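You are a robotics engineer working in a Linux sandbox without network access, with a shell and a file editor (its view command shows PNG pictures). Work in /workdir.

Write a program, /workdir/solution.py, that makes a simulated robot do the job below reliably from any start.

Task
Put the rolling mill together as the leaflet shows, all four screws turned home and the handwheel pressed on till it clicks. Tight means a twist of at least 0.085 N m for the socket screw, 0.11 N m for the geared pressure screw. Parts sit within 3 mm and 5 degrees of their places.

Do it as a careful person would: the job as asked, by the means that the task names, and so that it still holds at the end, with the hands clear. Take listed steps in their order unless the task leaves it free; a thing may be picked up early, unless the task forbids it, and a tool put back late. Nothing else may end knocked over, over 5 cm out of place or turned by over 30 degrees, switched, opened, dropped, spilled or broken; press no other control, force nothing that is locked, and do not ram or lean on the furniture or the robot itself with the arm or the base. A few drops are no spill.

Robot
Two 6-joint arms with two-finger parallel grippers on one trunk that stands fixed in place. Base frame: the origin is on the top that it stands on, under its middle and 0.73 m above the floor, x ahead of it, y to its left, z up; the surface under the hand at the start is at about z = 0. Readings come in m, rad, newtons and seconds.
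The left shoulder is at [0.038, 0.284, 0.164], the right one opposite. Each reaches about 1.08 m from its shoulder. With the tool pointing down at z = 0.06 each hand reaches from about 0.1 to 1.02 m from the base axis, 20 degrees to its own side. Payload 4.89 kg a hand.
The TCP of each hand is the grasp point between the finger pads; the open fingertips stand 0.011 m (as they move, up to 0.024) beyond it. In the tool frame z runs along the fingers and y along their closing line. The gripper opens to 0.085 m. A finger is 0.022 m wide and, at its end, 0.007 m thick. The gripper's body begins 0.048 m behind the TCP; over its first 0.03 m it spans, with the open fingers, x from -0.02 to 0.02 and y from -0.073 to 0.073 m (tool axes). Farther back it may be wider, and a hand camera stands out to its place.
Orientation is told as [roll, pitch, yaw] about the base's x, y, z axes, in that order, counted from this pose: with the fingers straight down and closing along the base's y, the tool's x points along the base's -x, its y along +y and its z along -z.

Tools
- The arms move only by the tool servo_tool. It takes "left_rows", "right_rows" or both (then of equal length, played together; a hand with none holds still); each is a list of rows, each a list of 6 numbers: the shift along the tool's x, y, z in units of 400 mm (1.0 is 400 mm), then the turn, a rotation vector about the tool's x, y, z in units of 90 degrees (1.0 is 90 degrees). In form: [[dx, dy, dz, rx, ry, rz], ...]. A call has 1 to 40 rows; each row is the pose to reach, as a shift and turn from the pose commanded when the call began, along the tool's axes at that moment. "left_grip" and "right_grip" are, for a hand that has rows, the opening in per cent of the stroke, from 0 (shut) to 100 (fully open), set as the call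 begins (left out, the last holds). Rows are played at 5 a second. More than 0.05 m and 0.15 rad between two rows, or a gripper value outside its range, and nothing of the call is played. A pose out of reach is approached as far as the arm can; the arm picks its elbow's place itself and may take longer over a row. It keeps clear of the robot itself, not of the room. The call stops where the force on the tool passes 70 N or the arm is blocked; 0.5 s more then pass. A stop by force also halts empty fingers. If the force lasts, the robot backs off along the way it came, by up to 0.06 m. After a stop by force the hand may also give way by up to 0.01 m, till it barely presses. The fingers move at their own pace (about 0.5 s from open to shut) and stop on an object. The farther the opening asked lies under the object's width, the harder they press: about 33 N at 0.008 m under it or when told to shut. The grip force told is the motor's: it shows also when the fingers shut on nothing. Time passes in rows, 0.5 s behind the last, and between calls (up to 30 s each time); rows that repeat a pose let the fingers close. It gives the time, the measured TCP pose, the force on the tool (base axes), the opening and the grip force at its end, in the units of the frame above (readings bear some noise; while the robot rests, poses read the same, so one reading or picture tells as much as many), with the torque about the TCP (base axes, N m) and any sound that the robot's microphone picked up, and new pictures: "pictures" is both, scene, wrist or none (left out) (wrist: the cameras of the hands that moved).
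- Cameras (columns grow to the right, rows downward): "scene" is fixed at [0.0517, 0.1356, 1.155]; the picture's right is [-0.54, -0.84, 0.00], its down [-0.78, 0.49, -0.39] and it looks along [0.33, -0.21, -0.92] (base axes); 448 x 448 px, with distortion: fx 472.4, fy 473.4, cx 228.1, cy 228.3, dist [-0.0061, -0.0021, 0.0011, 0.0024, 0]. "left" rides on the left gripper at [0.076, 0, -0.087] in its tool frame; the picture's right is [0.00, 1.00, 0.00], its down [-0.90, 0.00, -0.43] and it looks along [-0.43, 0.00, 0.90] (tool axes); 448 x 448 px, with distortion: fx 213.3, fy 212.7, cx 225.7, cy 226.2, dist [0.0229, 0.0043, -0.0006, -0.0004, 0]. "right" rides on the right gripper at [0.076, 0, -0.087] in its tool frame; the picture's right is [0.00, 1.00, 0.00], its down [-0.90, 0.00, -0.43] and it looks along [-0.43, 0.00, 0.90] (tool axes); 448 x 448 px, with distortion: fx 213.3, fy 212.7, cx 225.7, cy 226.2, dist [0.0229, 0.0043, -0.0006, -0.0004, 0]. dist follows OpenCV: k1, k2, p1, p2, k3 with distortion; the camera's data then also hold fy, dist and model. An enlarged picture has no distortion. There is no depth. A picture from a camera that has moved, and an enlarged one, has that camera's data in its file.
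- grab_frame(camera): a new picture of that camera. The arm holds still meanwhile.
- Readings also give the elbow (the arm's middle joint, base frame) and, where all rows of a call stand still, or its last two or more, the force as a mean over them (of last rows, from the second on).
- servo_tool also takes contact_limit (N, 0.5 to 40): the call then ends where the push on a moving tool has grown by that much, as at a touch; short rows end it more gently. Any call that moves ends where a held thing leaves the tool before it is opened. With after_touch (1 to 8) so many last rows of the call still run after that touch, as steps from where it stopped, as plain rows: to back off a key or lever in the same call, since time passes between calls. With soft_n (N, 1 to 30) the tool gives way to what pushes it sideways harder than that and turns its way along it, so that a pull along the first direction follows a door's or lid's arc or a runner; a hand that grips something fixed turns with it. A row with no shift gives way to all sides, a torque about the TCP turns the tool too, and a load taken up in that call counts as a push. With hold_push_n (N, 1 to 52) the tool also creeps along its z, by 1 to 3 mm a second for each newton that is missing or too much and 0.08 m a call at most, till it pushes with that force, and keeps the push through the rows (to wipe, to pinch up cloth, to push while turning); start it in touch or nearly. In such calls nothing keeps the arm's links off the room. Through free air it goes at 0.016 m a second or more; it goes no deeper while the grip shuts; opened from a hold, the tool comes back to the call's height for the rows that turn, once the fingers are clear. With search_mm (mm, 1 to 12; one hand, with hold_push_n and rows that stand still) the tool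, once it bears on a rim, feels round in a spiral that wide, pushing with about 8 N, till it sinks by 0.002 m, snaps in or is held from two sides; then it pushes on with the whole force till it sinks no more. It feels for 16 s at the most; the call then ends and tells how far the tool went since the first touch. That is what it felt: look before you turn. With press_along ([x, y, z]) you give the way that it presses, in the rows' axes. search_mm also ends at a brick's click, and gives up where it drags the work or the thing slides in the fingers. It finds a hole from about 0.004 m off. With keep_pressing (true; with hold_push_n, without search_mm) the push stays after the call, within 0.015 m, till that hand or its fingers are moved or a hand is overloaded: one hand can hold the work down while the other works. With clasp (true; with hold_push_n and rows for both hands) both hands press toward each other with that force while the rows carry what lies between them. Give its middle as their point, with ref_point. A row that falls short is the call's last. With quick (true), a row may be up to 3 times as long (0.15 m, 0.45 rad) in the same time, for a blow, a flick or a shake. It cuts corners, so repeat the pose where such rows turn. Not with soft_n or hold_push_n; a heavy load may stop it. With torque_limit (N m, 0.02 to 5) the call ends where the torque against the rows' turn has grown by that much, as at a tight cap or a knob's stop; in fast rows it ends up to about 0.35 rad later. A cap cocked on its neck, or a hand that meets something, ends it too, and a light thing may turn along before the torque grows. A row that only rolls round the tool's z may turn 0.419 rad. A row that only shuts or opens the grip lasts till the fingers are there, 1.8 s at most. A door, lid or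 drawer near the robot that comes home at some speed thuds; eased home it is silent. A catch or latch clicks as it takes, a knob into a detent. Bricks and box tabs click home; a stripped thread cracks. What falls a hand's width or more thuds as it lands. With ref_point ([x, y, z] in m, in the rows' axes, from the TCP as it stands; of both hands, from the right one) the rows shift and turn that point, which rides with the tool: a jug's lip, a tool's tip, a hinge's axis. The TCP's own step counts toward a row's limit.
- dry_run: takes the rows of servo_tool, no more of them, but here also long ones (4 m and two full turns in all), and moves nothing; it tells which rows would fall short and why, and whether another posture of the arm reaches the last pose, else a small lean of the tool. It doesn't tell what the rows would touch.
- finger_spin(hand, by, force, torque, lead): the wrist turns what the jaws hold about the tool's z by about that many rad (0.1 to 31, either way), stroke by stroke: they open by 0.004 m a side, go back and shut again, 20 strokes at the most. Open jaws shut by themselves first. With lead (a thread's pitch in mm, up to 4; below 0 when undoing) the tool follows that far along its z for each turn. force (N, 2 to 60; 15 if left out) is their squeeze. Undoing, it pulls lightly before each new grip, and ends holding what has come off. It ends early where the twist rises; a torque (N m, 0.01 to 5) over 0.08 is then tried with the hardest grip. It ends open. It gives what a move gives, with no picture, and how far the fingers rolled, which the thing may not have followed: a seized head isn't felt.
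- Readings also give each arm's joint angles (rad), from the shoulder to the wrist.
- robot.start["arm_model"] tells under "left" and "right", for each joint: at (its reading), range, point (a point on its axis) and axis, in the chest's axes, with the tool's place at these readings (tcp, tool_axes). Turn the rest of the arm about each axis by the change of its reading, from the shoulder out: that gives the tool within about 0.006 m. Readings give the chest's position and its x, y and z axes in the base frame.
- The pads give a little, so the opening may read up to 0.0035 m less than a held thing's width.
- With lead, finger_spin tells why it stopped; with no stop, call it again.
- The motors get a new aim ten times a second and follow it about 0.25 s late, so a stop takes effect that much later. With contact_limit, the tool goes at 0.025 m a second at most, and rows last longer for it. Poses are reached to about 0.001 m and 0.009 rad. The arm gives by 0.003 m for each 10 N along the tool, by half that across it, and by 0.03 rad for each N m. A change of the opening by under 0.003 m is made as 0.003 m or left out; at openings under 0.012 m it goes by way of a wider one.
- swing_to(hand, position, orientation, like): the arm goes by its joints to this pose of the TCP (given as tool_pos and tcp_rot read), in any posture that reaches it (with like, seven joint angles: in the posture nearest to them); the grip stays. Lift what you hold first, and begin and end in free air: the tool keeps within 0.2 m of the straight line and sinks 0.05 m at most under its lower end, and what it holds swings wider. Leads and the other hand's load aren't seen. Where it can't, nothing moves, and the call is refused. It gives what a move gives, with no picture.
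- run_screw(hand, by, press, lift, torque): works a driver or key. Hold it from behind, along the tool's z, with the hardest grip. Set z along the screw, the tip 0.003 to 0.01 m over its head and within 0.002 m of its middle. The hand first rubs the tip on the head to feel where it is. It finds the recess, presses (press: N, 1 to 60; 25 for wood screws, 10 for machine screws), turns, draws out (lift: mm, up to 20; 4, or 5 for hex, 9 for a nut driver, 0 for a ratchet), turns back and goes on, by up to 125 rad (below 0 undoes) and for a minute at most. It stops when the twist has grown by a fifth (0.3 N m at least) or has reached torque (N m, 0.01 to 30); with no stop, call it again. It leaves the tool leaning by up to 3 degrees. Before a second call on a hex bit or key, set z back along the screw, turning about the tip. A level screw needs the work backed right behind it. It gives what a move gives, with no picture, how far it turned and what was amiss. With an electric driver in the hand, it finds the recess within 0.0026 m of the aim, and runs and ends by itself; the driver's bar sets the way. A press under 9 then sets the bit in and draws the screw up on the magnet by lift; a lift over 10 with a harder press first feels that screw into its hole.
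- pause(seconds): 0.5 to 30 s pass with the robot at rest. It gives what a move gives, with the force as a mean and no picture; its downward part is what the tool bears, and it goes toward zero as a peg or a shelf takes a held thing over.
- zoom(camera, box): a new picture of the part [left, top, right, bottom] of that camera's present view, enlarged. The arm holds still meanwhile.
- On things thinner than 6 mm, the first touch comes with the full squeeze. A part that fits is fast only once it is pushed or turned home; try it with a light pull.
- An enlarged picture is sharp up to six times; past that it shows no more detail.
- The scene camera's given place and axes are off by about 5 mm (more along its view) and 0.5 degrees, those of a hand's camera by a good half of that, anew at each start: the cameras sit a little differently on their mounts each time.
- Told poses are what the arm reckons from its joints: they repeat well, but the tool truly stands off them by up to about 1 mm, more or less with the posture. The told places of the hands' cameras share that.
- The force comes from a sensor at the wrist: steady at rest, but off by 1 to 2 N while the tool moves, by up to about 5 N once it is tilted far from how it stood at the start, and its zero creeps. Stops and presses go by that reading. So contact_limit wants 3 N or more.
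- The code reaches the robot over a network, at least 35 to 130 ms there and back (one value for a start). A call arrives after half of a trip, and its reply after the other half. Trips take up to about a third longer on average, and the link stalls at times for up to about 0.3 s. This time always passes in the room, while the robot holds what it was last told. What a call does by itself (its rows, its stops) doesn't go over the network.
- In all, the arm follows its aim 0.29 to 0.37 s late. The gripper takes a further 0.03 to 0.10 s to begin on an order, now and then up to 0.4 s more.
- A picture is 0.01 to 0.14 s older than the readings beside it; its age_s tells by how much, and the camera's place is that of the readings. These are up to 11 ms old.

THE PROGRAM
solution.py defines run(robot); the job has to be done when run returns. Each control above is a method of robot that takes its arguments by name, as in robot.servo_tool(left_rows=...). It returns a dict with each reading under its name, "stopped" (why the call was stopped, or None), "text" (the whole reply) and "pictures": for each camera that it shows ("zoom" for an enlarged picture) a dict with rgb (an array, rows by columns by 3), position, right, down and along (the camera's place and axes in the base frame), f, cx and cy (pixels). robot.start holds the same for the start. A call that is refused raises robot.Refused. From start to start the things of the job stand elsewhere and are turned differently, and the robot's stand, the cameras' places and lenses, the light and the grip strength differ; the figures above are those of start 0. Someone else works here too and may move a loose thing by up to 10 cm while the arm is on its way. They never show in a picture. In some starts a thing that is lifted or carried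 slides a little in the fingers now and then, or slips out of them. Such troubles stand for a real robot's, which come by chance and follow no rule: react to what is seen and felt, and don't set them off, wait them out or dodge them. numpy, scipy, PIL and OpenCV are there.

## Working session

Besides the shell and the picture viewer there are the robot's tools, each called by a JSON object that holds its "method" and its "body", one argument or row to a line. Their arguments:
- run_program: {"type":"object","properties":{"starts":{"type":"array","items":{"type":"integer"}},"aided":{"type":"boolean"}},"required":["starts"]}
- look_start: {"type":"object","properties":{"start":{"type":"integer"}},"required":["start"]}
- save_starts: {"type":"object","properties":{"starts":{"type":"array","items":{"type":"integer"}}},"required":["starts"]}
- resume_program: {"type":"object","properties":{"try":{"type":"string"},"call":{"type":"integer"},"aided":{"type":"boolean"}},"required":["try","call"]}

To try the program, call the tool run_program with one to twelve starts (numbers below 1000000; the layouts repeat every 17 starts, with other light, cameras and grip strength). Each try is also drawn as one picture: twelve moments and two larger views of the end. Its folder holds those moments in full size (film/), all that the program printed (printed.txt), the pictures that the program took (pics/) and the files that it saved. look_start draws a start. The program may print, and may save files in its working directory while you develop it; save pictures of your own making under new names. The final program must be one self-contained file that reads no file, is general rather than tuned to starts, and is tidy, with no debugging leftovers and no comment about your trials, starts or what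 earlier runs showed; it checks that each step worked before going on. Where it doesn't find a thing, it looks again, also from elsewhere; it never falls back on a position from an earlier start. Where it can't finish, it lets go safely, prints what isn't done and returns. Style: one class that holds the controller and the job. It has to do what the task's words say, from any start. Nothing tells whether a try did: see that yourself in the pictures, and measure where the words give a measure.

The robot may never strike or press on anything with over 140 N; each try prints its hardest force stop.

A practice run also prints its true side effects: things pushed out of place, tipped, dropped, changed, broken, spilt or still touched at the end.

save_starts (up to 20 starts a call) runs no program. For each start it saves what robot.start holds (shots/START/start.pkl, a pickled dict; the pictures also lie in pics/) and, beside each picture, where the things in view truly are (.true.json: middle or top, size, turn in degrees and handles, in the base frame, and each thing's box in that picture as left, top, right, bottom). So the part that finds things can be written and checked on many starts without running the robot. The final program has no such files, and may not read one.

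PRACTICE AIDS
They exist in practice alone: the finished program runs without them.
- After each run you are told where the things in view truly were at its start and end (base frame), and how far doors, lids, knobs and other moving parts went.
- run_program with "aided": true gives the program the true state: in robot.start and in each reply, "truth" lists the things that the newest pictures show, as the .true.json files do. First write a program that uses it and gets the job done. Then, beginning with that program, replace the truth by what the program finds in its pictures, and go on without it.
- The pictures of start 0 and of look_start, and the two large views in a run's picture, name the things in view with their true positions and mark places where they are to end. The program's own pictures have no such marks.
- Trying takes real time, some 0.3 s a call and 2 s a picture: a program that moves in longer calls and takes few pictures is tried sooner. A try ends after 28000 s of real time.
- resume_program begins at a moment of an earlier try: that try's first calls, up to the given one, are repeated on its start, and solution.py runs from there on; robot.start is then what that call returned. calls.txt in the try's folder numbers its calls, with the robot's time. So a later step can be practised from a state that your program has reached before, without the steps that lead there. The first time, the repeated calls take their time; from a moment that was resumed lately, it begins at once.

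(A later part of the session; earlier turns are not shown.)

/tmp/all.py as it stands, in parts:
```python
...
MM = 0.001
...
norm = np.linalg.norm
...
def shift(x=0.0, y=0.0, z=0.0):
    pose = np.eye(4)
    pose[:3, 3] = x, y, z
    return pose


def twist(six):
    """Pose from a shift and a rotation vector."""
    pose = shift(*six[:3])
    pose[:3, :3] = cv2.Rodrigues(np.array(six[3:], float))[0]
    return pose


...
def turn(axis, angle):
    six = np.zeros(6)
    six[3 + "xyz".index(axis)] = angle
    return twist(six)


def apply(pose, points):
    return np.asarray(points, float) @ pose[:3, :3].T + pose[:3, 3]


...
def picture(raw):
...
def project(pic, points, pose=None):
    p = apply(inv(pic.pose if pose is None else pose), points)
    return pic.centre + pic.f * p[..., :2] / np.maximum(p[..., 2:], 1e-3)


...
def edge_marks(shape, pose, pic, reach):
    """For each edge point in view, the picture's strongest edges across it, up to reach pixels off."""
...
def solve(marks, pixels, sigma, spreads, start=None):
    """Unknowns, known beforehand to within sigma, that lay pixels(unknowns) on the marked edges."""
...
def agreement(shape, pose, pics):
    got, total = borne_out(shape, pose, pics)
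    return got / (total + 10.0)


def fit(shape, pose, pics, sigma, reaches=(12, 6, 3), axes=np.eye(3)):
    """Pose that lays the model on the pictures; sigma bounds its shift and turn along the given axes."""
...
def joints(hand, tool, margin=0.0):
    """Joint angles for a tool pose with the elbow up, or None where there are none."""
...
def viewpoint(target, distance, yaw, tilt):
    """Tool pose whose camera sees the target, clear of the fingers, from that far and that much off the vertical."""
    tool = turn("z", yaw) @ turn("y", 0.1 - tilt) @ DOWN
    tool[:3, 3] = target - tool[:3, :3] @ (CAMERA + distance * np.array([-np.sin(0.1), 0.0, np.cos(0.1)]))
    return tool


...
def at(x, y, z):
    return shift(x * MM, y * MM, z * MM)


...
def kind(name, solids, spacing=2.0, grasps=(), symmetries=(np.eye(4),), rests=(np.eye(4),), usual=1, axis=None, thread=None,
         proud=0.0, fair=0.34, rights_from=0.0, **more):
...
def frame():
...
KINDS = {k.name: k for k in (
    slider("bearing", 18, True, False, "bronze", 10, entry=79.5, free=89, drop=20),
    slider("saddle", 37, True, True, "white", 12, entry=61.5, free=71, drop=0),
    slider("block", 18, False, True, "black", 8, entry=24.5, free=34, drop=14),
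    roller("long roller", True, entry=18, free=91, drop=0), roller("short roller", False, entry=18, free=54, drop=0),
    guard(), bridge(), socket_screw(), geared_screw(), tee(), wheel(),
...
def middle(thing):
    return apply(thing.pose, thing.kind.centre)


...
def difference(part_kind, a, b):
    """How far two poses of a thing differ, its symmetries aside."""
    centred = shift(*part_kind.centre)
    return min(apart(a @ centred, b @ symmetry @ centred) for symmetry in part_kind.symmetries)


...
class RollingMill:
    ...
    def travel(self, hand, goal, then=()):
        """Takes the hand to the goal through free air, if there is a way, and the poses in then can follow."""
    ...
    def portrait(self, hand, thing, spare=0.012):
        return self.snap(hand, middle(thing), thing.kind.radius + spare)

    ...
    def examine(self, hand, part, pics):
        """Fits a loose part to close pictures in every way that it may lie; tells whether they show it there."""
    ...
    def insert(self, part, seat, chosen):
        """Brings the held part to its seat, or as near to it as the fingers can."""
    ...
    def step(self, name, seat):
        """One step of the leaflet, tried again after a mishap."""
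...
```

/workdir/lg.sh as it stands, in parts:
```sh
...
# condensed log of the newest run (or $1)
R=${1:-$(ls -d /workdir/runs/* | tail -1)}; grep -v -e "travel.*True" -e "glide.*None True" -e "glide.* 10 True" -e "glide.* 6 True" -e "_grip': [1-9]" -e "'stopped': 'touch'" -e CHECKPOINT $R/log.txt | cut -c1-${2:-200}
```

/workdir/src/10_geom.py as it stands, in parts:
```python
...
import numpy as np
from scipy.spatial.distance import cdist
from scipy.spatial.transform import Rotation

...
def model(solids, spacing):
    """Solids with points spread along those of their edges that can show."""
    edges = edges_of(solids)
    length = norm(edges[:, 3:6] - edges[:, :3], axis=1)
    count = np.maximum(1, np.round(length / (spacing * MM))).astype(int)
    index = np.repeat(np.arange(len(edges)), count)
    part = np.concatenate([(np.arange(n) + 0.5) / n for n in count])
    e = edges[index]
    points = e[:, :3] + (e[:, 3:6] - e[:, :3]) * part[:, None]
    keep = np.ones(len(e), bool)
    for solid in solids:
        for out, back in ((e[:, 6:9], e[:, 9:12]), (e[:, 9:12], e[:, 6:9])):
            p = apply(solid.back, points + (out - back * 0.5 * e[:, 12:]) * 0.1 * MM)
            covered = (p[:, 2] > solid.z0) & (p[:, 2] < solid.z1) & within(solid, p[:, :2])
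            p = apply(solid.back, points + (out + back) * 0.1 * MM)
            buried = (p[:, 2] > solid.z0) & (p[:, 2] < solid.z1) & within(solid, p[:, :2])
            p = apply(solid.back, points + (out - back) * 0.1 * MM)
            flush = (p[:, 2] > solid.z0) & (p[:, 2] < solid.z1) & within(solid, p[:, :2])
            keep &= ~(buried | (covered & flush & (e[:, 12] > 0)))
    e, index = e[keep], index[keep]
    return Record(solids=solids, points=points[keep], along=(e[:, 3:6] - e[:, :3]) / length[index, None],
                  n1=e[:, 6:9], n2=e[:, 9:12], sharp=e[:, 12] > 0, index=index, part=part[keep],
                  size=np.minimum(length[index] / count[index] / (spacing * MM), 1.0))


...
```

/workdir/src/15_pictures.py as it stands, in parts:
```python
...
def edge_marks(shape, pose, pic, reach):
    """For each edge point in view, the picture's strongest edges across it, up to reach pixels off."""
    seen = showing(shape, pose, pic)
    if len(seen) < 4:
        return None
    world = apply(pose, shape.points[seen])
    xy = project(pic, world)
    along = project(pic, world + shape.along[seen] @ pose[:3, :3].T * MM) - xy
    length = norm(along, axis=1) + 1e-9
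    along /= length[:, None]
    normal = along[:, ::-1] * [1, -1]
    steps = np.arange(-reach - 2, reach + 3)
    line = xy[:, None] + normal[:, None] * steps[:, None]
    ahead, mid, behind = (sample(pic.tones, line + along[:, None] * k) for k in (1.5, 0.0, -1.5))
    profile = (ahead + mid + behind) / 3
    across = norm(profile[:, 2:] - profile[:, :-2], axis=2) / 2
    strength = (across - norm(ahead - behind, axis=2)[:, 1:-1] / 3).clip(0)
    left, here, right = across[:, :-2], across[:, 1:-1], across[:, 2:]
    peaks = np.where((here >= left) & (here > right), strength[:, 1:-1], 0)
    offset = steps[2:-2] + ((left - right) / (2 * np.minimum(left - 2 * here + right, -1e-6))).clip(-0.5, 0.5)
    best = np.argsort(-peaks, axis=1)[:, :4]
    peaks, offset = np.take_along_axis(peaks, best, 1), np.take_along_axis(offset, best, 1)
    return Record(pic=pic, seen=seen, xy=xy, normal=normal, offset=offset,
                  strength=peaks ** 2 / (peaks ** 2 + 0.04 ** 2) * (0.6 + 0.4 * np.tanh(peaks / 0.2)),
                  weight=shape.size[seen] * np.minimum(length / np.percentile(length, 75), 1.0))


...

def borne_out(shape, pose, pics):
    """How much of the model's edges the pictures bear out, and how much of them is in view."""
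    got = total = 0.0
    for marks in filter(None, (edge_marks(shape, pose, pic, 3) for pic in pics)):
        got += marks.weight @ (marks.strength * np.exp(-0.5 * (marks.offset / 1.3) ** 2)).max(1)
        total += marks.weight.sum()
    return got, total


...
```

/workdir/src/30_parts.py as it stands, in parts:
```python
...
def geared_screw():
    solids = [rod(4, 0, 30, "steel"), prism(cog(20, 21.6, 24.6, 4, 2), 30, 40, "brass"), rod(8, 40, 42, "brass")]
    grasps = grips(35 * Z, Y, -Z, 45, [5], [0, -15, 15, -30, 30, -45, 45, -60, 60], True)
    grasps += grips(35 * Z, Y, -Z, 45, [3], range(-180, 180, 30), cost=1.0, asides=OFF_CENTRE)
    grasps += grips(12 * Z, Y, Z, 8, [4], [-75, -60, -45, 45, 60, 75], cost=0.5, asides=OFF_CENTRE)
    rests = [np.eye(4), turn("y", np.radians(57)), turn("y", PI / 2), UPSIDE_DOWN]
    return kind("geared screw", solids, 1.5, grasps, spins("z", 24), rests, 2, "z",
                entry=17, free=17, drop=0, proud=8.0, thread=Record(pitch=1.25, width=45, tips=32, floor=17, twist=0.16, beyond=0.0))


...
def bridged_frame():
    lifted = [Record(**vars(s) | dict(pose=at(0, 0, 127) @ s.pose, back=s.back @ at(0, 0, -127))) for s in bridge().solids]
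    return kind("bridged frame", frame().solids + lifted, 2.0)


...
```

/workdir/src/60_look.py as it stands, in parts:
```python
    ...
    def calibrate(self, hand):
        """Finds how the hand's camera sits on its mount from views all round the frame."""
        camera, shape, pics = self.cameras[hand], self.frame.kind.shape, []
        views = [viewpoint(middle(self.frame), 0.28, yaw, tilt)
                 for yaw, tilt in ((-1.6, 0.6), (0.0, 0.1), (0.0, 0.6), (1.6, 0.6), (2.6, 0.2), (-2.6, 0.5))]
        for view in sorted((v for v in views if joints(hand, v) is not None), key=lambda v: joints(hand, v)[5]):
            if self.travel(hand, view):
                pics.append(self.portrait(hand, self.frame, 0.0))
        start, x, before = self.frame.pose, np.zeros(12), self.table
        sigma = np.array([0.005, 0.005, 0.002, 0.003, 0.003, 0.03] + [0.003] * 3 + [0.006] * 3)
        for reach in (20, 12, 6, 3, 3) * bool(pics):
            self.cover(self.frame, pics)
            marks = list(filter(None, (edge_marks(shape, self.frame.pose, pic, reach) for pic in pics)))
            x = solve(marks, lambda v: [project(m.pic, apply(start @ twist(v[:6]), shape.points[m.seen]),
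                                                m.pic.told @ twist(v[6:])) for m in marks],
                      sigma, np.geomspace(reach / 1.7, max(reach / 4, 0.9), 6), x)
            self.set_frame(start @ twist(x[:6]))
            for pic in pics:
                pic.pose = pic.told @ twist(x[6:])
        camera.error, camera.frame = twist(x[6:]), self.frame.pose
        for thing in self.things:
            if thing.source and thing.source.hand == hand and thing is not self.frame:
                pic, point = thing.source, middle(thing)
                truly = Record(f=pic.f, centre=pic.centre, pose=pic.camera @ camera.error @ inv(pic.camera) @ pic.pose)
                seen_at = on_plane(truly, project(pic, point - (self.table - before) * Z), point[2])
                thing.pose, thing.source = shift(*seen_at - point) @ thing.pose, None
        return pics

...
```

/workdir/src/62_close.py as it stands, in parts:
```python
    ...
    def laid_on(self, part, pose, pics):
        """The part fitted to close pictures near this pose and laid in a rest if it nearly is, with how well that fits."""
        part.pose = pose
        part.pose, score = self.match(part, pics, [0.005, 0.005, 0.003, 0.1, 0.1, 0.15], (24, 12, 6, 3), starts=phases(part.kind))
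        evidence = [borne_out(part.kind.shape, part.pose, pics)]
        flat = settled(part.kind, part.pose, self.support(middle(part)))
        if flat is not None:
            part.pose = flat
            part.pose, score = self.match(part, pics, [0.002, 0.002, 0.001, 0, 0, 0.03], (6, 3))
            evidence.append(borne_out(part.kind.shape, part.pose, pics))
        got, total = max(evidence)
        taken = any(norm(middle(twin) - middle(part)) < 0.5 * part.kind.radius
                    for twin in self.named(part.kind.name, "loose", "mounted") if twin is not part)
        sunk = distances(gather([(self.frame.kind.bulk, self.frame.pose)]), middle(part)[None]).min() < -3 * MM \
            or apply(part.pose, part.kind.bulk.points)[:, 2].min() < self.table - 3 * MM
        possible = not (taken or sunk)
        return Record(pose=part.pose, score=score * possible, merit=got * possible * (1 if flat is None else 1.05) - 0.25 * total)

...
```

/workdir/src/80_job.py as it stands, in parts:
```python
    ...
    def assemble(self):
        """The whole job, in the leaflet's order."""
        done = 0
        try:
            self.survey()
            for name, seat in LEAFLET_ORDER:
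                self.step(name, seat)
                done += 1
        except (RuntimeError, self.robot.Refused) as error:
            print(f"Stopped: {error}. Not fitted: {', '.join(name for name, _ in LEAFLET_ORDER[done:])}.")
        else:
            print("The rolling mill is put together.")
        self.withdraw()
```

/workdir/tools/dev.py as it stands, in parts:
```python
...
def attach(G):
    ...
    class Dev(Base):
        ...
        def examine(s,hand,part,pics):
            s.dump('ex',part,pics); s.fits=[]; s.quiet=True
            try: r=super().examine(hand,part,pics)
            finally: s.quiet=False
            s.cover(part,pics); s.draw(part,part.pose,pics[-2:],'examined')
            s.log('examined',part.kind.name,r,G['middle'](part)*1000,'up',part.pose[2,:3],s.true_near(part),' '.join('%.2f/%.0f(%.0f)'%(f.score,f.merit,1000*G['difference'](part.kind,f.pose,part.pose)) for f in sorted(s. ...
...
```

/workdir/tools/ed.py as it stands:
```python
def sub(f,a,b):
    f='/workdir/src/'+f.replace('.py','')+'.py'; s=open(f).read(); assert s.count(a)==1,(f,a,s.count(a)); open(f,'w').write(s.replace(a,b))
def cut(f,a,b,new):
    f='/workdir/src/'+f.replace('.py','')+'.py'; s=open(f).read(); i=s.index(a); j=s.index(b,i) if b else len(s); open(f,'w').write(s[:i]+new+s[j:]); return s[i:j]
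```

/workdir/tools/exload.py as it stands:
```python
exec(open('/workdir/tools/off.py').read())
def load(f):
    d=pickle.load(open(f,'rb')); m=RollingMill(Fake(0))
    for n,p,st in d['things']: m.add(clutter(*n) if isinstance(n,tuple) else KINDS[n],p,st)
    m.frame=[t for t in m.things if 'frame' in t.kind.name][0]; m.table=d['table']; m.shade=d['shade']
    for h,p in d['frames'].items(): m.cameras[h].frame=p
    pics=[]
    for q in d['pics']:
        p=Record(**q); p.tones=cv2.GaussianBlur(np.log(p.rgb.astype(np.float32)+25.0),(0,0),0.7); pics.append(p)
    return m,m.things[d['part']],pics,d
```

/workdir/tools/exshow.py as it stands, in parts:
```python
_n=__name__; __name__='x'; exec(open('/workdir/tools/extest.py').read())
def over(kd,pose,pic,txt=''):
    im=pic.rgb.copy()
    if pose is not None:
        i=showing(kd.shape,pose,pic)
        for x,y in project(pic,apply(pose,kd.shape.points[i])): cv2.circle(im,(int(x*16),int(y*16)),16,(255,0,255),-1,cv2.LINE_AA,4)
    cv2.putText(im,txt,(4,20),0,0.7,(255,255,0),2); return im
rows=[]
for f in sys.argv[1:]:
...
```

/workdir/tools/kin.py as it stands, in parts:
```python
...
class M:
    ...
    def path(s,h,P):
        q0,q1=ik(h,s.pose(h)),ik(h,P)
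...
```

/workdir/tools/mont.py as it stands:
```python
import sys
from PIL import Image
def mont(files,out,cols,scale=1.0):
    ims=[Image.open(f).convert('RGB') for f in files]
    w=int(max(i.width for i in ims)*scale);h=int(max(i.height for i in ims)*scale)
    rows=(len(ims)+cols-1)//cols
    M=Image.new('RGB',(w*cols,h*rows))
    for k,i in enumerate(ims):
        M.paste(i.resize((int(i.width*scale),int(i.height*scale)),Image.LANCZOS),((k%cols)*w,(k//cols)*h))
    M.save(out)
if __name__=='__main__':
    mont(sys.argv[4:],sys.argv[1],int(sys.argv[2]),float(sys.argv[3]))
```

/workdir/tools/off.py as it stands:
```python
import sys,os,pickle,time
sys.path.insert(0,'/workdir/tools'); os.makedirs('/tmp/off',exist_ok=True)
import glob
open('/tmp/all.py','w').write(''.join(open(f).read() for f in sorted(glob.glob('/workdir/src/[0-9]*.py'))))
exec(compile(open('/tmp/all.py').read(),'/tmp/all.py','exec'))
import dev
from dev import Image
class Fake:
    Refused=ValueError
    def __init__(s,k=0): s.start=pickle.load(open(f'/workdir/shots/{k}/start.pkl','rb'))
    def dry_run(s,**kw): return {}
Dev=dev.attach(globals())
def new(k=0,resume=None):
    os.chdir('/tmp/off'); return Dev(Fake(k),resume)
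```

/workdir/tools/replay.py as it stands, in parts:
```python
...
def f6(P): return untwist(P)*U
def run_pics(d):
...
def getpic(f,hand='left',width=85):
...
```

```bash
cd /workdir && cat > /tmp/t2.py <<'EOF'
exec(open('/workdir/tools/replay.py').read())
import re
def calib(pics,start,kind,sz):
    shape=kind.shape; x=np.zeros(12); pose=start
    sigma=np.array([0.005,0.005,sz,0.003*TS,0.003*TS,0.03]+[0.003]*3+[0.006]*3)
    for p in pics: p.pose=p.told
    for reach in (20,12,6,3,3):
        marks=list(filter(None,(edge_marks(shape,pose,p,reach) for p in pics)))
        x=solve(marks,lambda v:[project(m.pic,apply(start@twist(v[:6]),shape.points[m.seen]),m.pic.told@twist(v[6:])) for m in marks],sigma,np.geomspace(reach/1.7,max(reach/4,0.9),6),x)
        pose=start@twist(x[:6])
        for p in pics: p.pose=p.told@twist(x[6:])
    return pose,twist(x[6:]),np.array([agreement(shape,pose,[p]) for p in pics])
P=run_pics('/workdir/runs/040_start74')
K=KINDS['bridge']
for sz,TS in ((0.002,1),(0.0003,1),(0.0001,1),(0.00003,1),(0.0001,0.1)):
    pics=[getpic(P[c],'left') for c in (64,67,70)]
    fr,err,sc=calib(pics,at(378,-380,0),KINDS['frame'],sz)
    print(sz,TS,f6(fr),f6(err),sc)
    pics=[getpic(P[c],'left') for c in (835,838)]
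    for p in pics: p.pose=p.told@err
    pose=fit(K.shape,at(459,-103,0)@turn('z',0.017),pics,[0.005,0.005,0.003,0.1,0.1,0.15],(24,12,6,3))
    print('    bridge',f6(pose),agreement(K.shape,pose,pics).round(2))
    pics=[getpic(P[c],'left') for c in (104,108)]
    for p in pics: p.pose=p.told@err
    B=KINDS['bearing']; pose=fit(B.shape,at(390,-127,0)@turn('z',np.radians(59)),pics,[0.005,0.005,0.003,0.1,0.1,0.15],(24,12,6,3))
    print('    bearing',f6(pose),agreement(B.shape,pose,pics).round(2))
EOF
python /tmp/t2.py; P=runs/040_start74/pics; python tools/mont.py /tmp/a.png 6 0.45 $(for k in 086 089 118 123 154 159 ; do echo $P/${k}_zoom.png; done)
```

```text
0.002 1 [ 377.85 -380.16    2.87   -0.07    0.04    0.36] [ 1.45  2.05  1.14  0.22 -0.   -0.02] [0.59 0.59 0.65]
    bridge [ 458.87 -105.31   -0.37   -1.58    0.03    1.31] 0.56
    bearing [ 392.6  -125.82   -1.78    1.29   -1.5    59.76] 0.48
0.0003 1 [ 378.14 -380.62    0.29   -0.08    0.03    0.37] [ 1.66  0.21  2.95  0.21  0.04 -0.04] [0.58 0.56 0.64]
    bridge [ 459.18 -103.72   -0.36   -0.54    0.02    1.4 ] 0.73
    bearing [ 390.74 -127.23   -0.56   -0.1    -0.49   59.49] 0.61
0.0001 1 [ 378.17 -380.67    0.03   -0.08    0.03    0.38] [ 1.68  0.03  3.14  0.21  0.04 -0.04] [0.58 0.56 0.64]
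    bridge [ 459.21 -103.58   -0.38   -0.44    0.02    1.41] 0.74
    bearing [ 390.53 -127.32   -0.41   -0.11   -0.45   59.49] 0.62
3e-05 1 [ 378.17 -380.67    0.     -0.08    0.03    0.38] [ 1.69  0.    3.16  0.2   0.04 -0.04] [0.58 0.56 0.64]
    bridge [ 459.22 -103.57   -0.38   -0.43    0.02    1.41] 0.74
    bearing [ 390.5  -127.33   -0.39   -0.11   -0.45   59.49] 0.62
0.0001 0.1 [ 378.19 -380.55    0.04   -0.      0.      0.32] [ 1.95  0.22  3.17  0.25 -0.03 -0.02] [0.57 0.56 0.64]
    bridge [ 459.24 -103.63   -0.39   -0.42    0.03    1.35] 0.74
    bearing [ 390.48 -127.27   -0.33   -0.11   -0.39   59.44] 0.63
```

View /tmp/a.png

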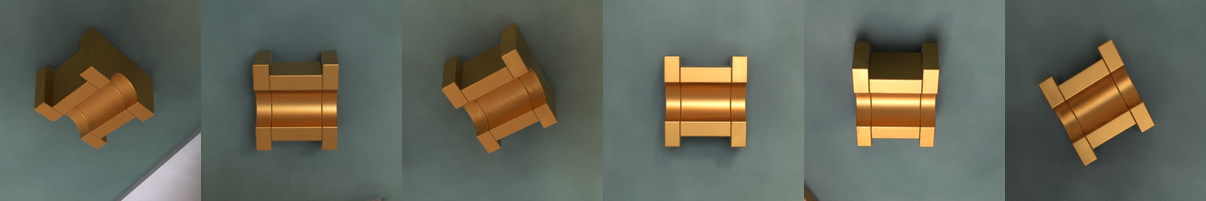

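```bash
cd /workdir && cat > tools/caltest.py <<'EOF'
exec(open('/workdir/tools/replay.py').read())
import re
def calib(pics,start,kind,sz,TS):
    shape=kind.shape; x=np.zeros(12); pose=start
    sigma=np.array([0.005,0.005,sz,0.003*TS,0.003*TS,0.03]+[0.003]*3+[0.006]*3)
    for p in pics: p.pose=p.told
    for reach in (12,6,3,3):
        marks=list(filter(None,(edge_marks(shape,pose,p,reach) for p in pics)))
        x=solve(marks,lambda v:[project(m.pic,apply(start@twist(v[:6]),shape.points[m.seen]),m.pic.told@twist(v[6:])) for m in marks],sigma,np.geomspace(reach/1.7,max(reach/4,0.9),6),x)
        pose=start@twist(x[:6])
        for p in pics: p.pose=p.told@twist(x[6:])
    return pose,twist(x[6:])
V=((0.002,1),(0.0003,1),(0.0001,1),(0.0001,0.1))
for d in sys.argv[1:]:
    P=run_pics(d); log=open(d+'/log.txt').read().splitlines()
    for l in log:
        if ' calib ' not in l: continue
        n=int(l[1:].split()[0]); hand,cnt=l.split(' calib ')[1].split()[:2]; cnt=int(cnt)
        fr=[float(v) for v in l.split('frame [')[1].split(']')[0].split()]
        cs=[c for c in P if c<=n][-cnt:]; pics=[getpic(P[c],hand) for c in cs]
        kd=KINDS['frame'] if pics[0].f>470 else KINDS['bridged frame']
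        res=[calib(pics,at(fr[0],fr[1],0),kd,*v) for v in V]
        rows=[]
        for f in sorted(glob.glob(d+'/ex_*.pkl')):
            e=pickle.load(open(f,'rb')); name,pose,_=e['things'][e['part']]
            if e['pics'][0]['hand']!=hand or name not in('bearing','saddle','block','bridge','guard','geared screw'): continue
            k=int(f[-8:-4]); m=[x for x in log if x.startswith(f'[{k} ') and 'examined' in x and ' True ' in x]
            if not m: continue
            K=KINDS[name]; ps=[]
            for q in e['pics'][-2:]:
                p=Record(**q); p.covers=list(p.own); p.tones=cv2.GaussianBlur(np.log(p.rgb.astype(np.float32)+25.0),(0,0),0.7); ps.append(p)
            if abs(pose[2,2])<0.99: continue
            pose=fit(K.shape,pose,ps,[0.005,0.005,0.003,0.1,0.1,0.15],(24,12,6,3))
            if agreement(K.shape,pose,ps)<0.4: continue
            T=[np.array(t['middle']) for t in e['truth'] or [] if name.split()[-1] in t['name'] and 'middle' in t]
            if not T: continue
            T=min(T,key=lambda t:norm(t-apply(pose,K.centre)))
            if norm(T-apply(pose,K.centre))>0.006: continue
            r=[]
            for fp,err in res:
                for p in ps: p.pose=p.told@err
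                q=fit(K.shape,pose,ps,[0.005,0.005,0.003,0.1,0.1,0.15],(12,6,3)); dd=(apply(q,K.centre)-T)*1000
                r.append([agreement(K.shape,q,ps),norm(dd[:2]),abs(dd[2]-fp[2,3]*1000),abs(dd[2])])
            rows.append(r)
        if rows: print(d[-11:],hand[0],cnt,'z%.1f'%fr[2],len(rows),' | '.join('%.2f %.1f %.1f %.1f'%tuple(r) for r in np.mean(rows,0)),flush=True)
EOF
ls -d runs/03[3-9]_*/ | sed 's:/$::' | xargs -P 4 -n 2 python tools/caltest.py 2>&1 | tee /tmp/cal.txt | cut -c1-120; python3 -c "
import numpy as np
R=[[float(x) for x in l.replace('|',' ').split()[5:]] for l in open('/tmp/cal.txt') if '|' in l]; print(np.round(np.mean(R,0),2).reshape(4,4))"
```

```text
Traceback (most recent call last):
  File "/workdir/tools/caltest.py", line 15, in <module>
    P=run_pics(d); log=open(d+'/log.txt').read().splitlines()
  File "<string>", line 8, in run_pics
FileNotFoundError: [Errno 2] No such file or directory: 'runs/035_start15/calls.txt'
numpy/_core/fromnumeric.py:3860: RuntimeWarning: Mean of empty slice.
  return _methods._mean(a, axis=axis, dtype=dtype,
numpy/_core/_methods.py:144: RuntimeWarning: invalid value encountered in scalar divide
  ret = ret.dtype.type(ret / rcount)
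Traceback (most recent call last):
  File "<string>", line 3, in <module>
    R=[[float(x) for x in l.replace('|',' ').split()[5:]] for l in open('/tmp/cal.txt') if '|' in l]; print(np.round(np.mean(R,0),2).reshape(4,4))
                                                                                                            ~~~~~~~~~~~~~~~~~~~~~~~~~~~~~~~~^^^^^
ValueError: cannot reshape array of size 1 into shape (4,4)
```

```bash
cd /workdir && ls -d runs/03[3-9]_*/ | tr '\n' ' '; for d in runs/03[3-9]_*/; do [ -f $d/calls.txt ] && [ -d $d/pics ] && [ -f $d/log.txt ] && echo /workdir/${d%/}; done > /tmp/dirs.txt; wc -l /tmp/dirs.txt; cat /tmp/dirs.txt | OMP_NUM_THREADS=1 xargs -P 4 -n 1 python tools/caltest.py 2>&1 | grep -v "^ " | tee /tmp/cal.txt | cut -c1-120; python3 -c "
import numpy as np
R=[[float(x) for x in l.replace('|',' ').split()[5:]] for l in open('/tmp/cal.txt') if '|' in l]; print(np.round(np.mean(R,0),2).reshape(4,4))"
```

```text
runs/033_start35/ runs/033_start37/ runs/033_start38/ runs/033_start40/ runs/034_start39/ runs/034_start41/ runs/034_start43/ runs/034_start45/ runs/035_start15/ runs/036_start16/ runs/037_start46/ runs/037_start47/ runs/037_start49/ runs/037_start50/ runs/038_start48/ runs/038_start52/ runs/038_start57/ runs/038_start58/ runs/039_start51/ runs/039_start55/ runs/039_start61/ runs/039_start65/ 20 /tmp/dirs.txt
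numpy/_core/fromnumeric.py:3860: RuntimeWarning: Mean of empty slice.
  return _methods._mean(a, axis=axis, dtype=dtype,
numpy/_core/_methods.py:144: RuntimeWarning: invalid value encountered in scalar divide
  ret = ret.dtype.type(ret / rcount)
Traceback (most recent call last):
  File "<string>", line 3, in <module>
    R=[[float(x) for x in l.replace('|',' ').split()[5:]] for l in open('/tmp/cal.txt') if '|' in l]; print(np.round(np.mean(R,0),2).reshape(4,4))
                                                                                                            ~~~~~~~~~~~~~~~~~~~~~~~~~~~~~~~~^^^^^
ValueError: cannot reshape array of size 1 into shape (4,4)
```

```bash
cd /workdir && ls runs/037_start46 | head -30 | tr '\n' ' '; python - <<'EOF'
import pickle,glob
f=sorted(glob.glob('/workdir/runs/037_start46/ex_*.pkl'))[0]; e=pickle.load(open(f,'rb')); print(f,e['truth'][:2] if e['truth'] else e['truth'], e['things'][e['part']][0])
EOF
grep -m2 examined runs/037_start46/log.txt
```

```text
calls.txt ck_0.pkl ck_1.pkl ck_10.pkl ck_11.pkl ck_12.pkl ck_13.pkl ck_14.pkl ck_15.pkl ck_16.pkl ck_2.pkl ck_3.pkl ck_4.pkl ck_5.pkl ck_6.pkl ck_7.pkl ck_8.pkl ck_9.pkl ex_0086.pkl ex_0114.pkl ex_0142.pkl ex_0169.pkl ex_0199.pkl ex_0217.pkl ex_0245.pkl ex_0272.pkl ex_0299.pkl ex_0316.pkl ex_0344.pkl ex_0373.pkl /workdir/runs/037_start46/ex_0086.pkl [{'name': 'bronze bearing', 'centre': [0.481, -0.064, 0.009], 'size': [0.031, 0.034, 0.018], 'yaw': -147.0, 'tilt': 0, 'foot_top_z': [0.0, 0.018]}, {'name': 'bronze bearing', 'centre': [0.498, 0.218, 0.009], 'size': [0.031, 0.034, 0.018], 'yaw': -21.0, 'tilt': 0, 'foot_top_z': [0.0, 0.018]}] bearing
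[86 t93 r241] examined bearing True [481.05 -64.38   9.06] up [0. 0. 1.] true off [-0.05  0.38 -0.06] 0.64/172(0) 0.64/171(0) 0.52/101(314) 0.00/-53(195)
[114 t132 r305] examined bearing True [498.21 218.89   9.06] up [-0. -0.  1.] true off [-0.21 -0.89 -0.06] 0.65/173(0) 0.65/173(0) 0.60/128(314) 0.00/-52(151)
```

```bash
cd /workdir && sed -i "s/np.array(t\['middle'\]) for t in e\['truth'\] or \[\] if name.split()\[-1\] in t\['name'\] and 'middle' in t/np.array(t['centre']) for t in e['truth'] or [] if name.split()[-1] in t['name'] and 'centre' in t/" tools/caltest.py; cat /tmp/dirs.txt | OMP_NUM_THREADS=1 xargs -P 4 -n 1 python tools/caltest.py 2>&1 | grep -v "^ " | tee /tmp/cal.txt | cut -c1-120; python3 -c "
import numpy as np
R=[[float(x) for x in l.replace('|',' ').split()[5:]] for l in open('/tmp/cal.txt') if '|' in l]; print(np.round(np.mean(R,0),2).reshape(4,4))"
```

```text
Traceback (most recent call last):
KeyError: 'RollingMill'
033_start40 l 3 z0.6 4 0.69 2.2 0.6 0.4 | 0.65 1.9 0.6 0.6 | 0.66 1.9 0.6 0.6 | 0.66 2.0 0.4 0.4
033_start37 r 5 z-0.6 8 0.69 0.7 0.3 0.6 | 0.69 0.7 0.2 0.5 | 0.68 0.8 0.3 0.4 | 0.68 0.8 0.3 0.4
033_start38 l 4 z-0.4 11 0.64 0.9 0.4 0.4 | 0.64 0.9 0.3 0.3 | 0.64 1.0 0.3 0.3 | 0.62 1.0 0.5 0.5
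034_start39 r 6 z-0.1 13 0.67 0.4 0.3 0.4 | 0.67 0.4 0.4 0.4 | 0.67 0.4 0.4 0.4 | 0.67 0.5 0.4 0.4
033_start38 r 6 z0.3 3 0.64 0.3 0.5 0.4 | 0.65 0.3 0.5 0.4 | 0.66 0.4 0.4 0.4 | 0.66 0.4 0.4 0.4
033_start40 r 5 z-0.5 16 0.66 0.9 0.4 0.6 | 0.65 1.0 0.5 0.6 | 0.64 1.0 0.6 0.6 | 0.64 1.0 0.6 0.6
033_start37 l 6 z0.3 10 0.70 1.0 0.2 0.3 | 0.70 1.0 0.2 0.3 | 0.70 1.0 0.2 0.2 | 0.70 1.0 0.2 0.2
034_start41 l 6 z0.8 8 0.62 1.3 0.5 0.4 | 0.63 1.3 0.3 0.4 | 0.63 1.3 0.3 0.4 | 0.63 1.3 0.4 0.4
034_start43 l 6 z-0.2 7 0.69 0.6 0.4 0.5 | 0.69 0.6 0.4 0.5 | 0.69 0.6 0.4 0.4 | 0.69 0.6 0.4 0.5
034_start45 l 6 z1.4 14 0.63 1.5 0.9 0.6 | 0.65 1.3 0.4 0.4 | 0.66 1.2 0.2 0.2 | 0.66 1.2 0.2 0.2
037_start46 l 6 z0.1 12 0.67 0.7 0.2 0.2 | 0.67 0.7 0.2 0.2 | 0.67 0.7 0.2 0.2 | 0.67 0.7 0.2 0.2
034_start43 r 5 z-2.0 4 0.65 1.1 0.5 2.0 | 0.64 1.0 0.7 1.7 | 0.64 0.9 1.2 1.4 | 0.65 0.9 1.2 1.4
037_start47 l 6 z1.0 15 0.68 1.4 0.8 0.4 | 0.70 1.3 0.6 0.3 | 0.71 1.2 0.3 0.3 | 0.71 1.2 0.3 0.3
037_start50 l 6 z1.3 10 0.66 0.8 1.1 0.6 | 0.71 0.6 0.7 0.4 | 0.75 0.5 0.4 0.3 | 0.75 0.5 0.4 0.3
038_start48 r 5 z0.4 4 0.69 0.7 0.4 0.5 | 0.70 0.6 0.4 0.4 | 0.71 0.6 0.4 0.4 | 0.71 0.6 0.4 0.4
037_start49 l 6 z0.2 14 0.69 0.9 0.5 0.5 | 0.69 0.9 0.5 0.5 | 0.69 0.9 0.5 0.4 | 0.69 0.9 0.5 0.5
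038_start48 l 6 z1.3 6 0.68 0.8 1.2 0.4 | 0.72 0.8 0.9 0.4 | 0.72 0.9 0.6 0.5 | 0.72 0.9 0.6 0.5
037_start49 r 5 z-0.4 4 0.64 0.5 0.5 0.3 | 0.64 0.5 0.5 0.4 | 0.63 0.5 0.5 0.5 | 0.63 0.5 0.5 0.5
038_start57 l 3 z3.1 5 0.58 1.1 1.1 2.1 | 0.67 1.4 0.5 0.5 | 0.67 1.4 0.5 0.5 | 0.65 1.4 0.5 0.5
038_start57 r 5 z-0.5 1 0.68 2.2 0.0 0.5 | 0.69 2.3 0.2 0.5 | 0.68 2.3 0.3 0.4 | 0.69 2.3 0.3 0.4
038_start52 r 4 z0.1 19 0.61 0.6 0.6 0.5 | 0.61 0.6 0.5 0.5 | 0.62 0.6 0.5 0.5 | 0.61 0.6 0.5 0.5
039_start51 r 5 z0.3 12 0.70 0.7 0.5 0.4 | 0.70 0.6 0.4 0.4 | 0.70 0.6 0.4 0.4 | 0.70 0.6 0.4 0.4
038_start58 l 6 z0.8 15 0.68 1.0 0.7 0.5 | 0.71 0.9 0.5 0.4 | 0.73 0.9 0.2 0.2 | 0.73 0.9 0.2 0.2
038_start58 r 5 z0.5 2 0.64 1.1 0.7 0.2 | 0.64 1.1 0.6 0.3 | 0.65 1.1 0.6 0.5 | 0.65 1.0 0.5 0.4
039_start51 l 6 z0.4 6 0.66 0.8 0.5 0.2 | 0.66 0.8 0.4 0.2 | 0.66 0.8 0.3 0.2 | 0.66 0.8 0.3 0.2
039_start55 r 6 z0.2 20 0.61 0.7 0.6 0.6 | 0.61 0.7 0.6 0.6 | 0.62 0.7 0.6 0.6 | 0.62 0.7 0.6 0.6
039_start55 l 4 z0.1 2 0.62 0.5 0.4 0.4 | 0.61 0.5 0.4 0.4 | 0.62 0.5 0.4 0.4 | 0.62 0.5 0.4 0.4
039_start61 r 6 z-1.2 21 0.65 0.8 0.5 1.0 | 0.65 0.8 0.4 0.8 | 0.64 0.9 0.5 0.6 | 0.64 0.9 0.5 0.6
039_start65 r 5 z-0.4 15 0.67 0.6 0.5 0.5 | 0.67 0.6 0.5 0.5 | 0.66 0.6 0.5 0.5 | 0.66 0.6 0.5 0.5
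039_start61 l 3 z0.7 7 0.67 1.3 1.0 0.2 | 0.70 0.8 0.3 0.3 | 0.70 0.8 0.3 0.3 | 0.70 0.8 0.3 0.3
039_start65 l 6 z1.1 13 0.69 0.9 0.9 0.4 | 0.71 0.8 0.6 0.3 | 0.72 0.6 0.4 0.3 | 0.72 0.6 0.3 0.3
[[0.66 0.94 0.57 0.55]
 [0.67 0.89 0.46 0.46]
 [0.67 0.89 0.43 0.43]
 [0.67 0.89 0.43 0.43]]
```

```bash
cd /workdir && cat tools/extest.py; ls runs/*/ex_*.pkl | wc -l; nproc; free -g | head -2; cp -r src /tmp/src_040b; python - <<'EOF'
import sys; sys.path.insert(0,'/workdir/tools')
from ed import sub
sub('80_job','''                self.step(name, seat)
                done += 1
''','''                self.step(name, seat)
                print(f"The {name} is fitted.")
                done += 1
''')
# A calibration
sub('60_look','''        views = [viewpoint(middle(self.frame), 0.28, yaw, tilt)
                 for yaw, tilt in ((-1.6, 0.6), (0.0, 0.1), (0.0, 0.6), (1.6, 0.6), (2.6, 0.2), (-2.6, 0.5))]
        for view in sorted((v for v in views if joints(hand, v) is not None), key=lambda v: joints(hand, v)[5]):
            if self.travel(hand, view):
                pics.append(self.portrait(hand, self.frame, 0.0))
        start, x, before = self.frame.pose, np.zeros(12), self.table
        sigma = np.array([0.005, 0.005, 0.002, 0.003, 0.003, 0.03] + [0.003] * 3 + [0.006] * 3)
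''','''        sides = [[viewpoint(middle(self.frame), 0.28, yaw + aside, tilt) for aside in (0.0, 0.5, -0.5)]
                 for yaw, tilt in ((-1.6, 0.6), (0.0, 0.1), (0.0, 0.6), (1.6, 0.6), (2.6, 0.2), (-2.6, 0.5))]
        sides = [[view for view in views if joints(hand, view) is not None] for views in sides]
        for views in sorted(filter(None, sides), key=lambda views: joints(hand, views[0])[5]):
            if any(self.travel(hand, view) for view in views):
                pics.append(self.portrait(hand, self.frame, 0.0))
        # The frame stands on the same top as the robot, which settles what the views alone leave loose.
        start, x, before = shift(z=-self.table) @ self.frame.pose, np.zeros(12), self.table
        sigma = np.array([0.005, 0.005, 0.00015, 0.003, 0.003, 0.03] + [0.003] * 3 + [0.006] * 3)
''')
# B coincident edges
sub('10_geom','''n1=e[:, 6:9], n2=e[:, 9:12], sharp=e[:, 12] > 0, index=index, part=part[keep],''','''n1=e[:, 6:9], n2=e[:, 9:12], sharp=e[:, 12] > 0, index=index, part=part[keep], spacing=spacing,''')
sub('10_geom','''from scipy.spatial.distance import cdist
''','''from scipy.spatial import cKDTree
from scipy.spatial.distance import cdist
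''')
sub('15_pictures','''    return Record(pic=pic, seen=seen, xy=xy, normal=normal, offset=offset,
''','''    return Record(pic=pic, seen=seen, xy=xy, normal=normal, offset=offset, step=shape.spacing * np.percentile(length, 75),
''')
sub('15_pictures','''def borne_out(shape, pose, pics):
    """How much of the model's edges the pictures bear out, and how much of them is in view."""
    got = total = 0.0
    for marks in filter(None, (edge_marks(shape, pose, pic, 3) for pic in pics)):
        got += marks.weight @ (marks.strength * np.exp(-0.5 * (marks.offset / 1.3) ** 2)).max(1)
        total += marks.weight.sum()
    return got, total
''','''def counted_once(marks):
    """The marks' weights, shared out where several edges fall on the same line of the picture."""
    pairs = cKDTree(marks.xy).query_pairs(marks.step, output_type="ndarray")
    a, b = np.vstack([pairs, pairs[:, ::-1]]).T
    way, normal = marks.xy[b] - marks.xy[a], marks.normal[a]
    overlap = (1 - norm(way, axis=1) / marks.step) * (np.abs((way * normal).sum(1)) < 1.5) * (marks.normal[b] * normal).sum(1) ** 2
    return marks.weight / np.maximum(1, marks.weight + np.bincount(a, overlap * marks.weight[b], len(marks.xy)))


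def borne_out(shape, pose, pics, weights=lambda marks: marks.weight):
    """How much of the model's edges the pictures bear out, and how much of them is in view."""
    got = total = 0.0
    for marks in filter(None, (edge_marks(shape, pose, pic, 3) for pic in pics)):
        weight = weights(marks)
        got += weight @ (marks.strength * np.exp(-0.5 * (marks.offset / 1.3) ** 2)).max(1)
        total += weight.sum()
    return got, total
''')
sub('62_close','''        evidence = [borne_out(part.kind.shape, part.pose, pics)]''','''        evidence = [borne_out(part.kind.shape, part.pose, pics, counted_once)]''')
sub('62_close','''            evidence.append(borne_out(part.kind.shape, part.pose, pics))''','''            evidence.append(borne_out(part.kind.shape, part.pose, pics, counted_once))''')
sub('62_close','''[:, 2].min() < self.table - 3 * MM''','''[:, 2].min() < self.table - 4 * MM''')
EOF
python /tmp/t1.py | sed -n 3,10p | cut -c1-110
```

```text
exec(open('/workdir/tools/exload.py').read())
def shade_of(d):
    P=pickle.load(open(sorted(glob.glob(d+'/pics_*.pkl'),key=lambda f:int(f.split('_')[-1][:-4]))[0],'rb')); P=[Record(**p) for p in P]
    return {h:table_shade([p for p in P if p.hand==h] or P) for h in HANDS}
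if __name__=='__main__':
  for f in sys.argv[1:]:
    m,part,pics,d=load(f); hand=pics[0].hand; m.cameras[hand].shade=shade_of(os.path.dirname(f))[hand]; m.set_frame=lambda p:None
    m.table=d['frames'][hand][2,3]
    L=[]; orig=m.laid_on
    def lo(p,pose,pics):
        r=orig(p,pose,pics); L.append(r); return r
    m.laid_on=lo; t0=time.time(); ok=m.examine(hand,part,pics)
    c=middle(part); T=[np.array(t.get('middle',t.get('centre',[9,9,9]))) for t in d['truth'] or [] if part.kind.name.split()[-1] in t['name']]
    off=min((t-c for t in T),key=norm)*1000 if T else None
    print(f[-26:],part.kind.name,ok,'%.1fs'%(time.time()-t0),off,' '.join('%.2f/%.0f(%.0f)'%(r.score,r.merit,1000*difference(part.kind,r.pose,part.pose)) for r in sorted(L,key=lambda r:-r.merit) if r.score>0.2),flush=True)
1056
2
               total        used        free      shared  buff/cache   available
Mem:               3           0           2           0           1           3
+y [ 463.14 -297.03   53.57    0.     -0.22    0.26] 0.5264295815548452 66.7677453728625 (np.float64(130.31545
   flip [ 463.09 -297.17   53.5  -180.     -0.2    -0.77] -1.0 0.5038975962253375 50.19848299227627 (np.float6
   flip [ 463.15 -297.03   53.57   -0.4   179.6     0.  ] 1.0 0.5270186966869379 66.76320888457506 (np.float64
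   flip [ 463.09 -297.17   53.5     0.77    0.   -179.87] -1.0 0.5038768289147355 50.19626624425981 (np.float6
-y [ 463.09 -297.18   53.5     0.93    0.   -179.88] 0.5039210373918708 49.95967162844415 (np.float64(149.6688
   flip [ 463.15 -297.03   53.57   -0.4   179.51    0.  ] 1.0 0.5250902652533952 66.9071448686933 (np.float64(
   flip [ 463.08 -297.17   53.46 -180.     -0.2    -0.58] -1.0 0.5037395665813544 50.23865272071162 (np.float6
   flip [ 463.15 -297.03   53.57    0.     -0.49    0.26] 1.0 0.5250700455180053 66.9071448645322 (np.float64(
```

```bash
cd /workdir && cat > tools/exreg.py <<'EOF'
exec(open('/workdir/tools/exload.py').read())
for f in sys.argv[1:]:
    try: m,part,pics,d=load(f)
    except Exception as e: continue
    hand=pics[0].hand
    if not isinstance(d['shade'],dict) or d['shade'].get(hand) is None: continue
    m.cameras[hand].shade=d['shade'][hand]; m.set_frame=lambda p:None
    L=[]; orig=m.laid_on
    def lo(p,pose,pics):
        r=orig(p,pose,pics); g,t=borne_out(p.kind.shape,r.pose,pics); g2,t2=borne_out(p.kind.shape,r.pose,pics,counted_once)
        r.old=r.merit+(g-0.25*t-g2+0.25*t2)*(r.score>0); L.append(r); return r
    m.laid_on=lo; t0=time.time(); ok=m.examine(hand,part,pics)
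    def margin(key):
        b=max(L,key=key); o=[key(r) for r in L if difference(part.kind,r.pose,b.pose)>0.04]
        return b,1-max(o+[0])/max(key(b),1)
    (bn,mn),(bo,mo)=margin(lambda r:r.merit),margin(lambda r:r.old)
    c=middle(part); T=[np.array(t.get('middle',t.get('centre',[9,9,9]))) for t in d['truth'] or [] if part.kind.name.split()[-1] in t['name']]
    off=min(norm(t-c) for t in T)*1000 if T else -1
    print(f[-23:-4],part.kind.name.replace(' ','_'),ok,'%.2f %.1f %.2f %.2f %.0f'%(bn.score,off,mo,mn,1000*difference(part.kind,bn.pose,bo.pose)),flush=True)
EOF
ls /workdir/runs/03[4789]*/ex_*.pkl | awk 'NR%2==0' > /tmp/ex.txt; wc -l /tmp/ex.txt; cat /tmp/ex.txt | OMP_NUM_THREADS=1 timeout 570 xargs -P 2 -n 20 python tools/exreg.py > /tmp/reg.txt 2>&1; wc -l /tmp/reg.txt; awk '$8>3' /tmp/reg.txt | head -30; python3 -c "
import numpy as np,collections
R=collections.defaultdict(list)
for l in open('/tmp/reg.txt'):
    w=l.split()
    if len(w)==8 and w[2]=='True': R[w[1]].append([float(x) for x in w[3:]])
for k,v in R.items(): v=np.array(v); print(k,len(v),'old margin min/10%/med',np.percentile(v[:,2],[0,10,50]).round(2),'new',np.percentile(v[:,3],[0,10,50]).round(2))"
```

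```text
369 /tmp/ex.txt
369 /tmp/reg.txt
038_start48/ex_0246 long_roller True 0.52 1.8 0.39 0.39 8
037_start50/ex_0733 geared_screw True 0.63 4.1 0.24 0.25 10
038_start48/ex_0528 long_roller True 0.56 0.8 0.07 0.08 4
038_start52/ex_0183 bearing False 0.00 90.5 1.00 1.00 25
038_start57/ex_0626 long_roller False 0.09 344.2 1.00 1.00 299
038_start58/ex_1742 wheel True 0.61 0.8 0.33 0.17 11
039_start65/ex_0855 short_roller False 0.11 389.4 1.00 1.00 223
039_start65/ex_1568 socket_screw True 0.33 82.1 0.00 0.05 65
039_start61/ex_1755 tee False 0.05 599.1 1.00 1.00 208
bearing 34 old margin min/10%/med [0.14 0.25 0.33] new [0.14 0.26 0.34]
saddle 37 old margin min/10%/med [0.67 0.81 0.99] new [0.74 0.82 1.  ]
short_roller 29 old margin min/10%/med [0.19 0.21 0.35] new [0.18 0.19 0.35]
block 28 old margin min/10%/med [0.2  0.26 0.33] new [0.18 0.25 0.33]
socket_screw 49 old margin min/10%/med [0.   0.57 0.86] new [0.05 0.57 0.86]
guard 12 old margin min/10%/med [0.16 0.2  0.28] new [0.15 0.15 0.28]
bridge 27 old margin min/10%/med [0.16 0.18 1.  ] new [0.17 0.18 1.  ]
geared_screw 22 old margin min/10%/med [0.16 0.21 0.28] new [0.17 0.22 0.27]
tee 26 old margin min/10%/med [0.33 0.38 0.72] new [0.34 0.39 0.73]
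long_roller 28 old margin min/10%/med [0.05 0.07 0.38] new [0.06 0.08 0.38]
wheel 18 old margin min/10%/med [0.01 0.15 0.22] new [0.16 0.18 0.23]
```

```bash
cd /workdir && awk '$2=="long_roller" && $7<0.2' /tmp/reg.txt; for f in $(awk '$2=="long_roller" && $7<0.1 && $3=="True" {print $1}' /tmp/reg.txt | head -3); do python tools/extest.py /workdir/runs/$f.pkl | cut -c1-200; done; python tools/exshow.py $(awk '$2=="long_roller" && $7<0.1 && $3=="True" {print "/workdir/runs/"$1".pkl"}' /tmp/reg.txt | head -2) | tail -2
```

```text
038_start48/ex_0339 long_roller True 0.55 0.5 0.07 0.07 0
038_start48/ex_0528 long_roller True 0.56 0.8 0.07 0.08 4
038_start48/ex_0718 long_roller True 0.56 0.4 0.06 0.06 0
038_start48/ex_0752 long_roller True 0.55 0.4 0.05 0.06 0
ns/038_start48/ex_0339.pkl long roller True 0.3s [-0.21 -0.26 -0.36] 0.55/102(0) 0.59/94(324)
ns/038_start48/ex_0528.pkl long roller True 0.4s [-0.35  0.72  0.04] 0.56/106(0) 0.60/98(324) 0.60/97(324)
ns/038_start48/ex_0718.pkl long roller True 0.4s [ 0.34 -0.18  0.2 ] 0.56/104(0) 0.60/98(324)
```

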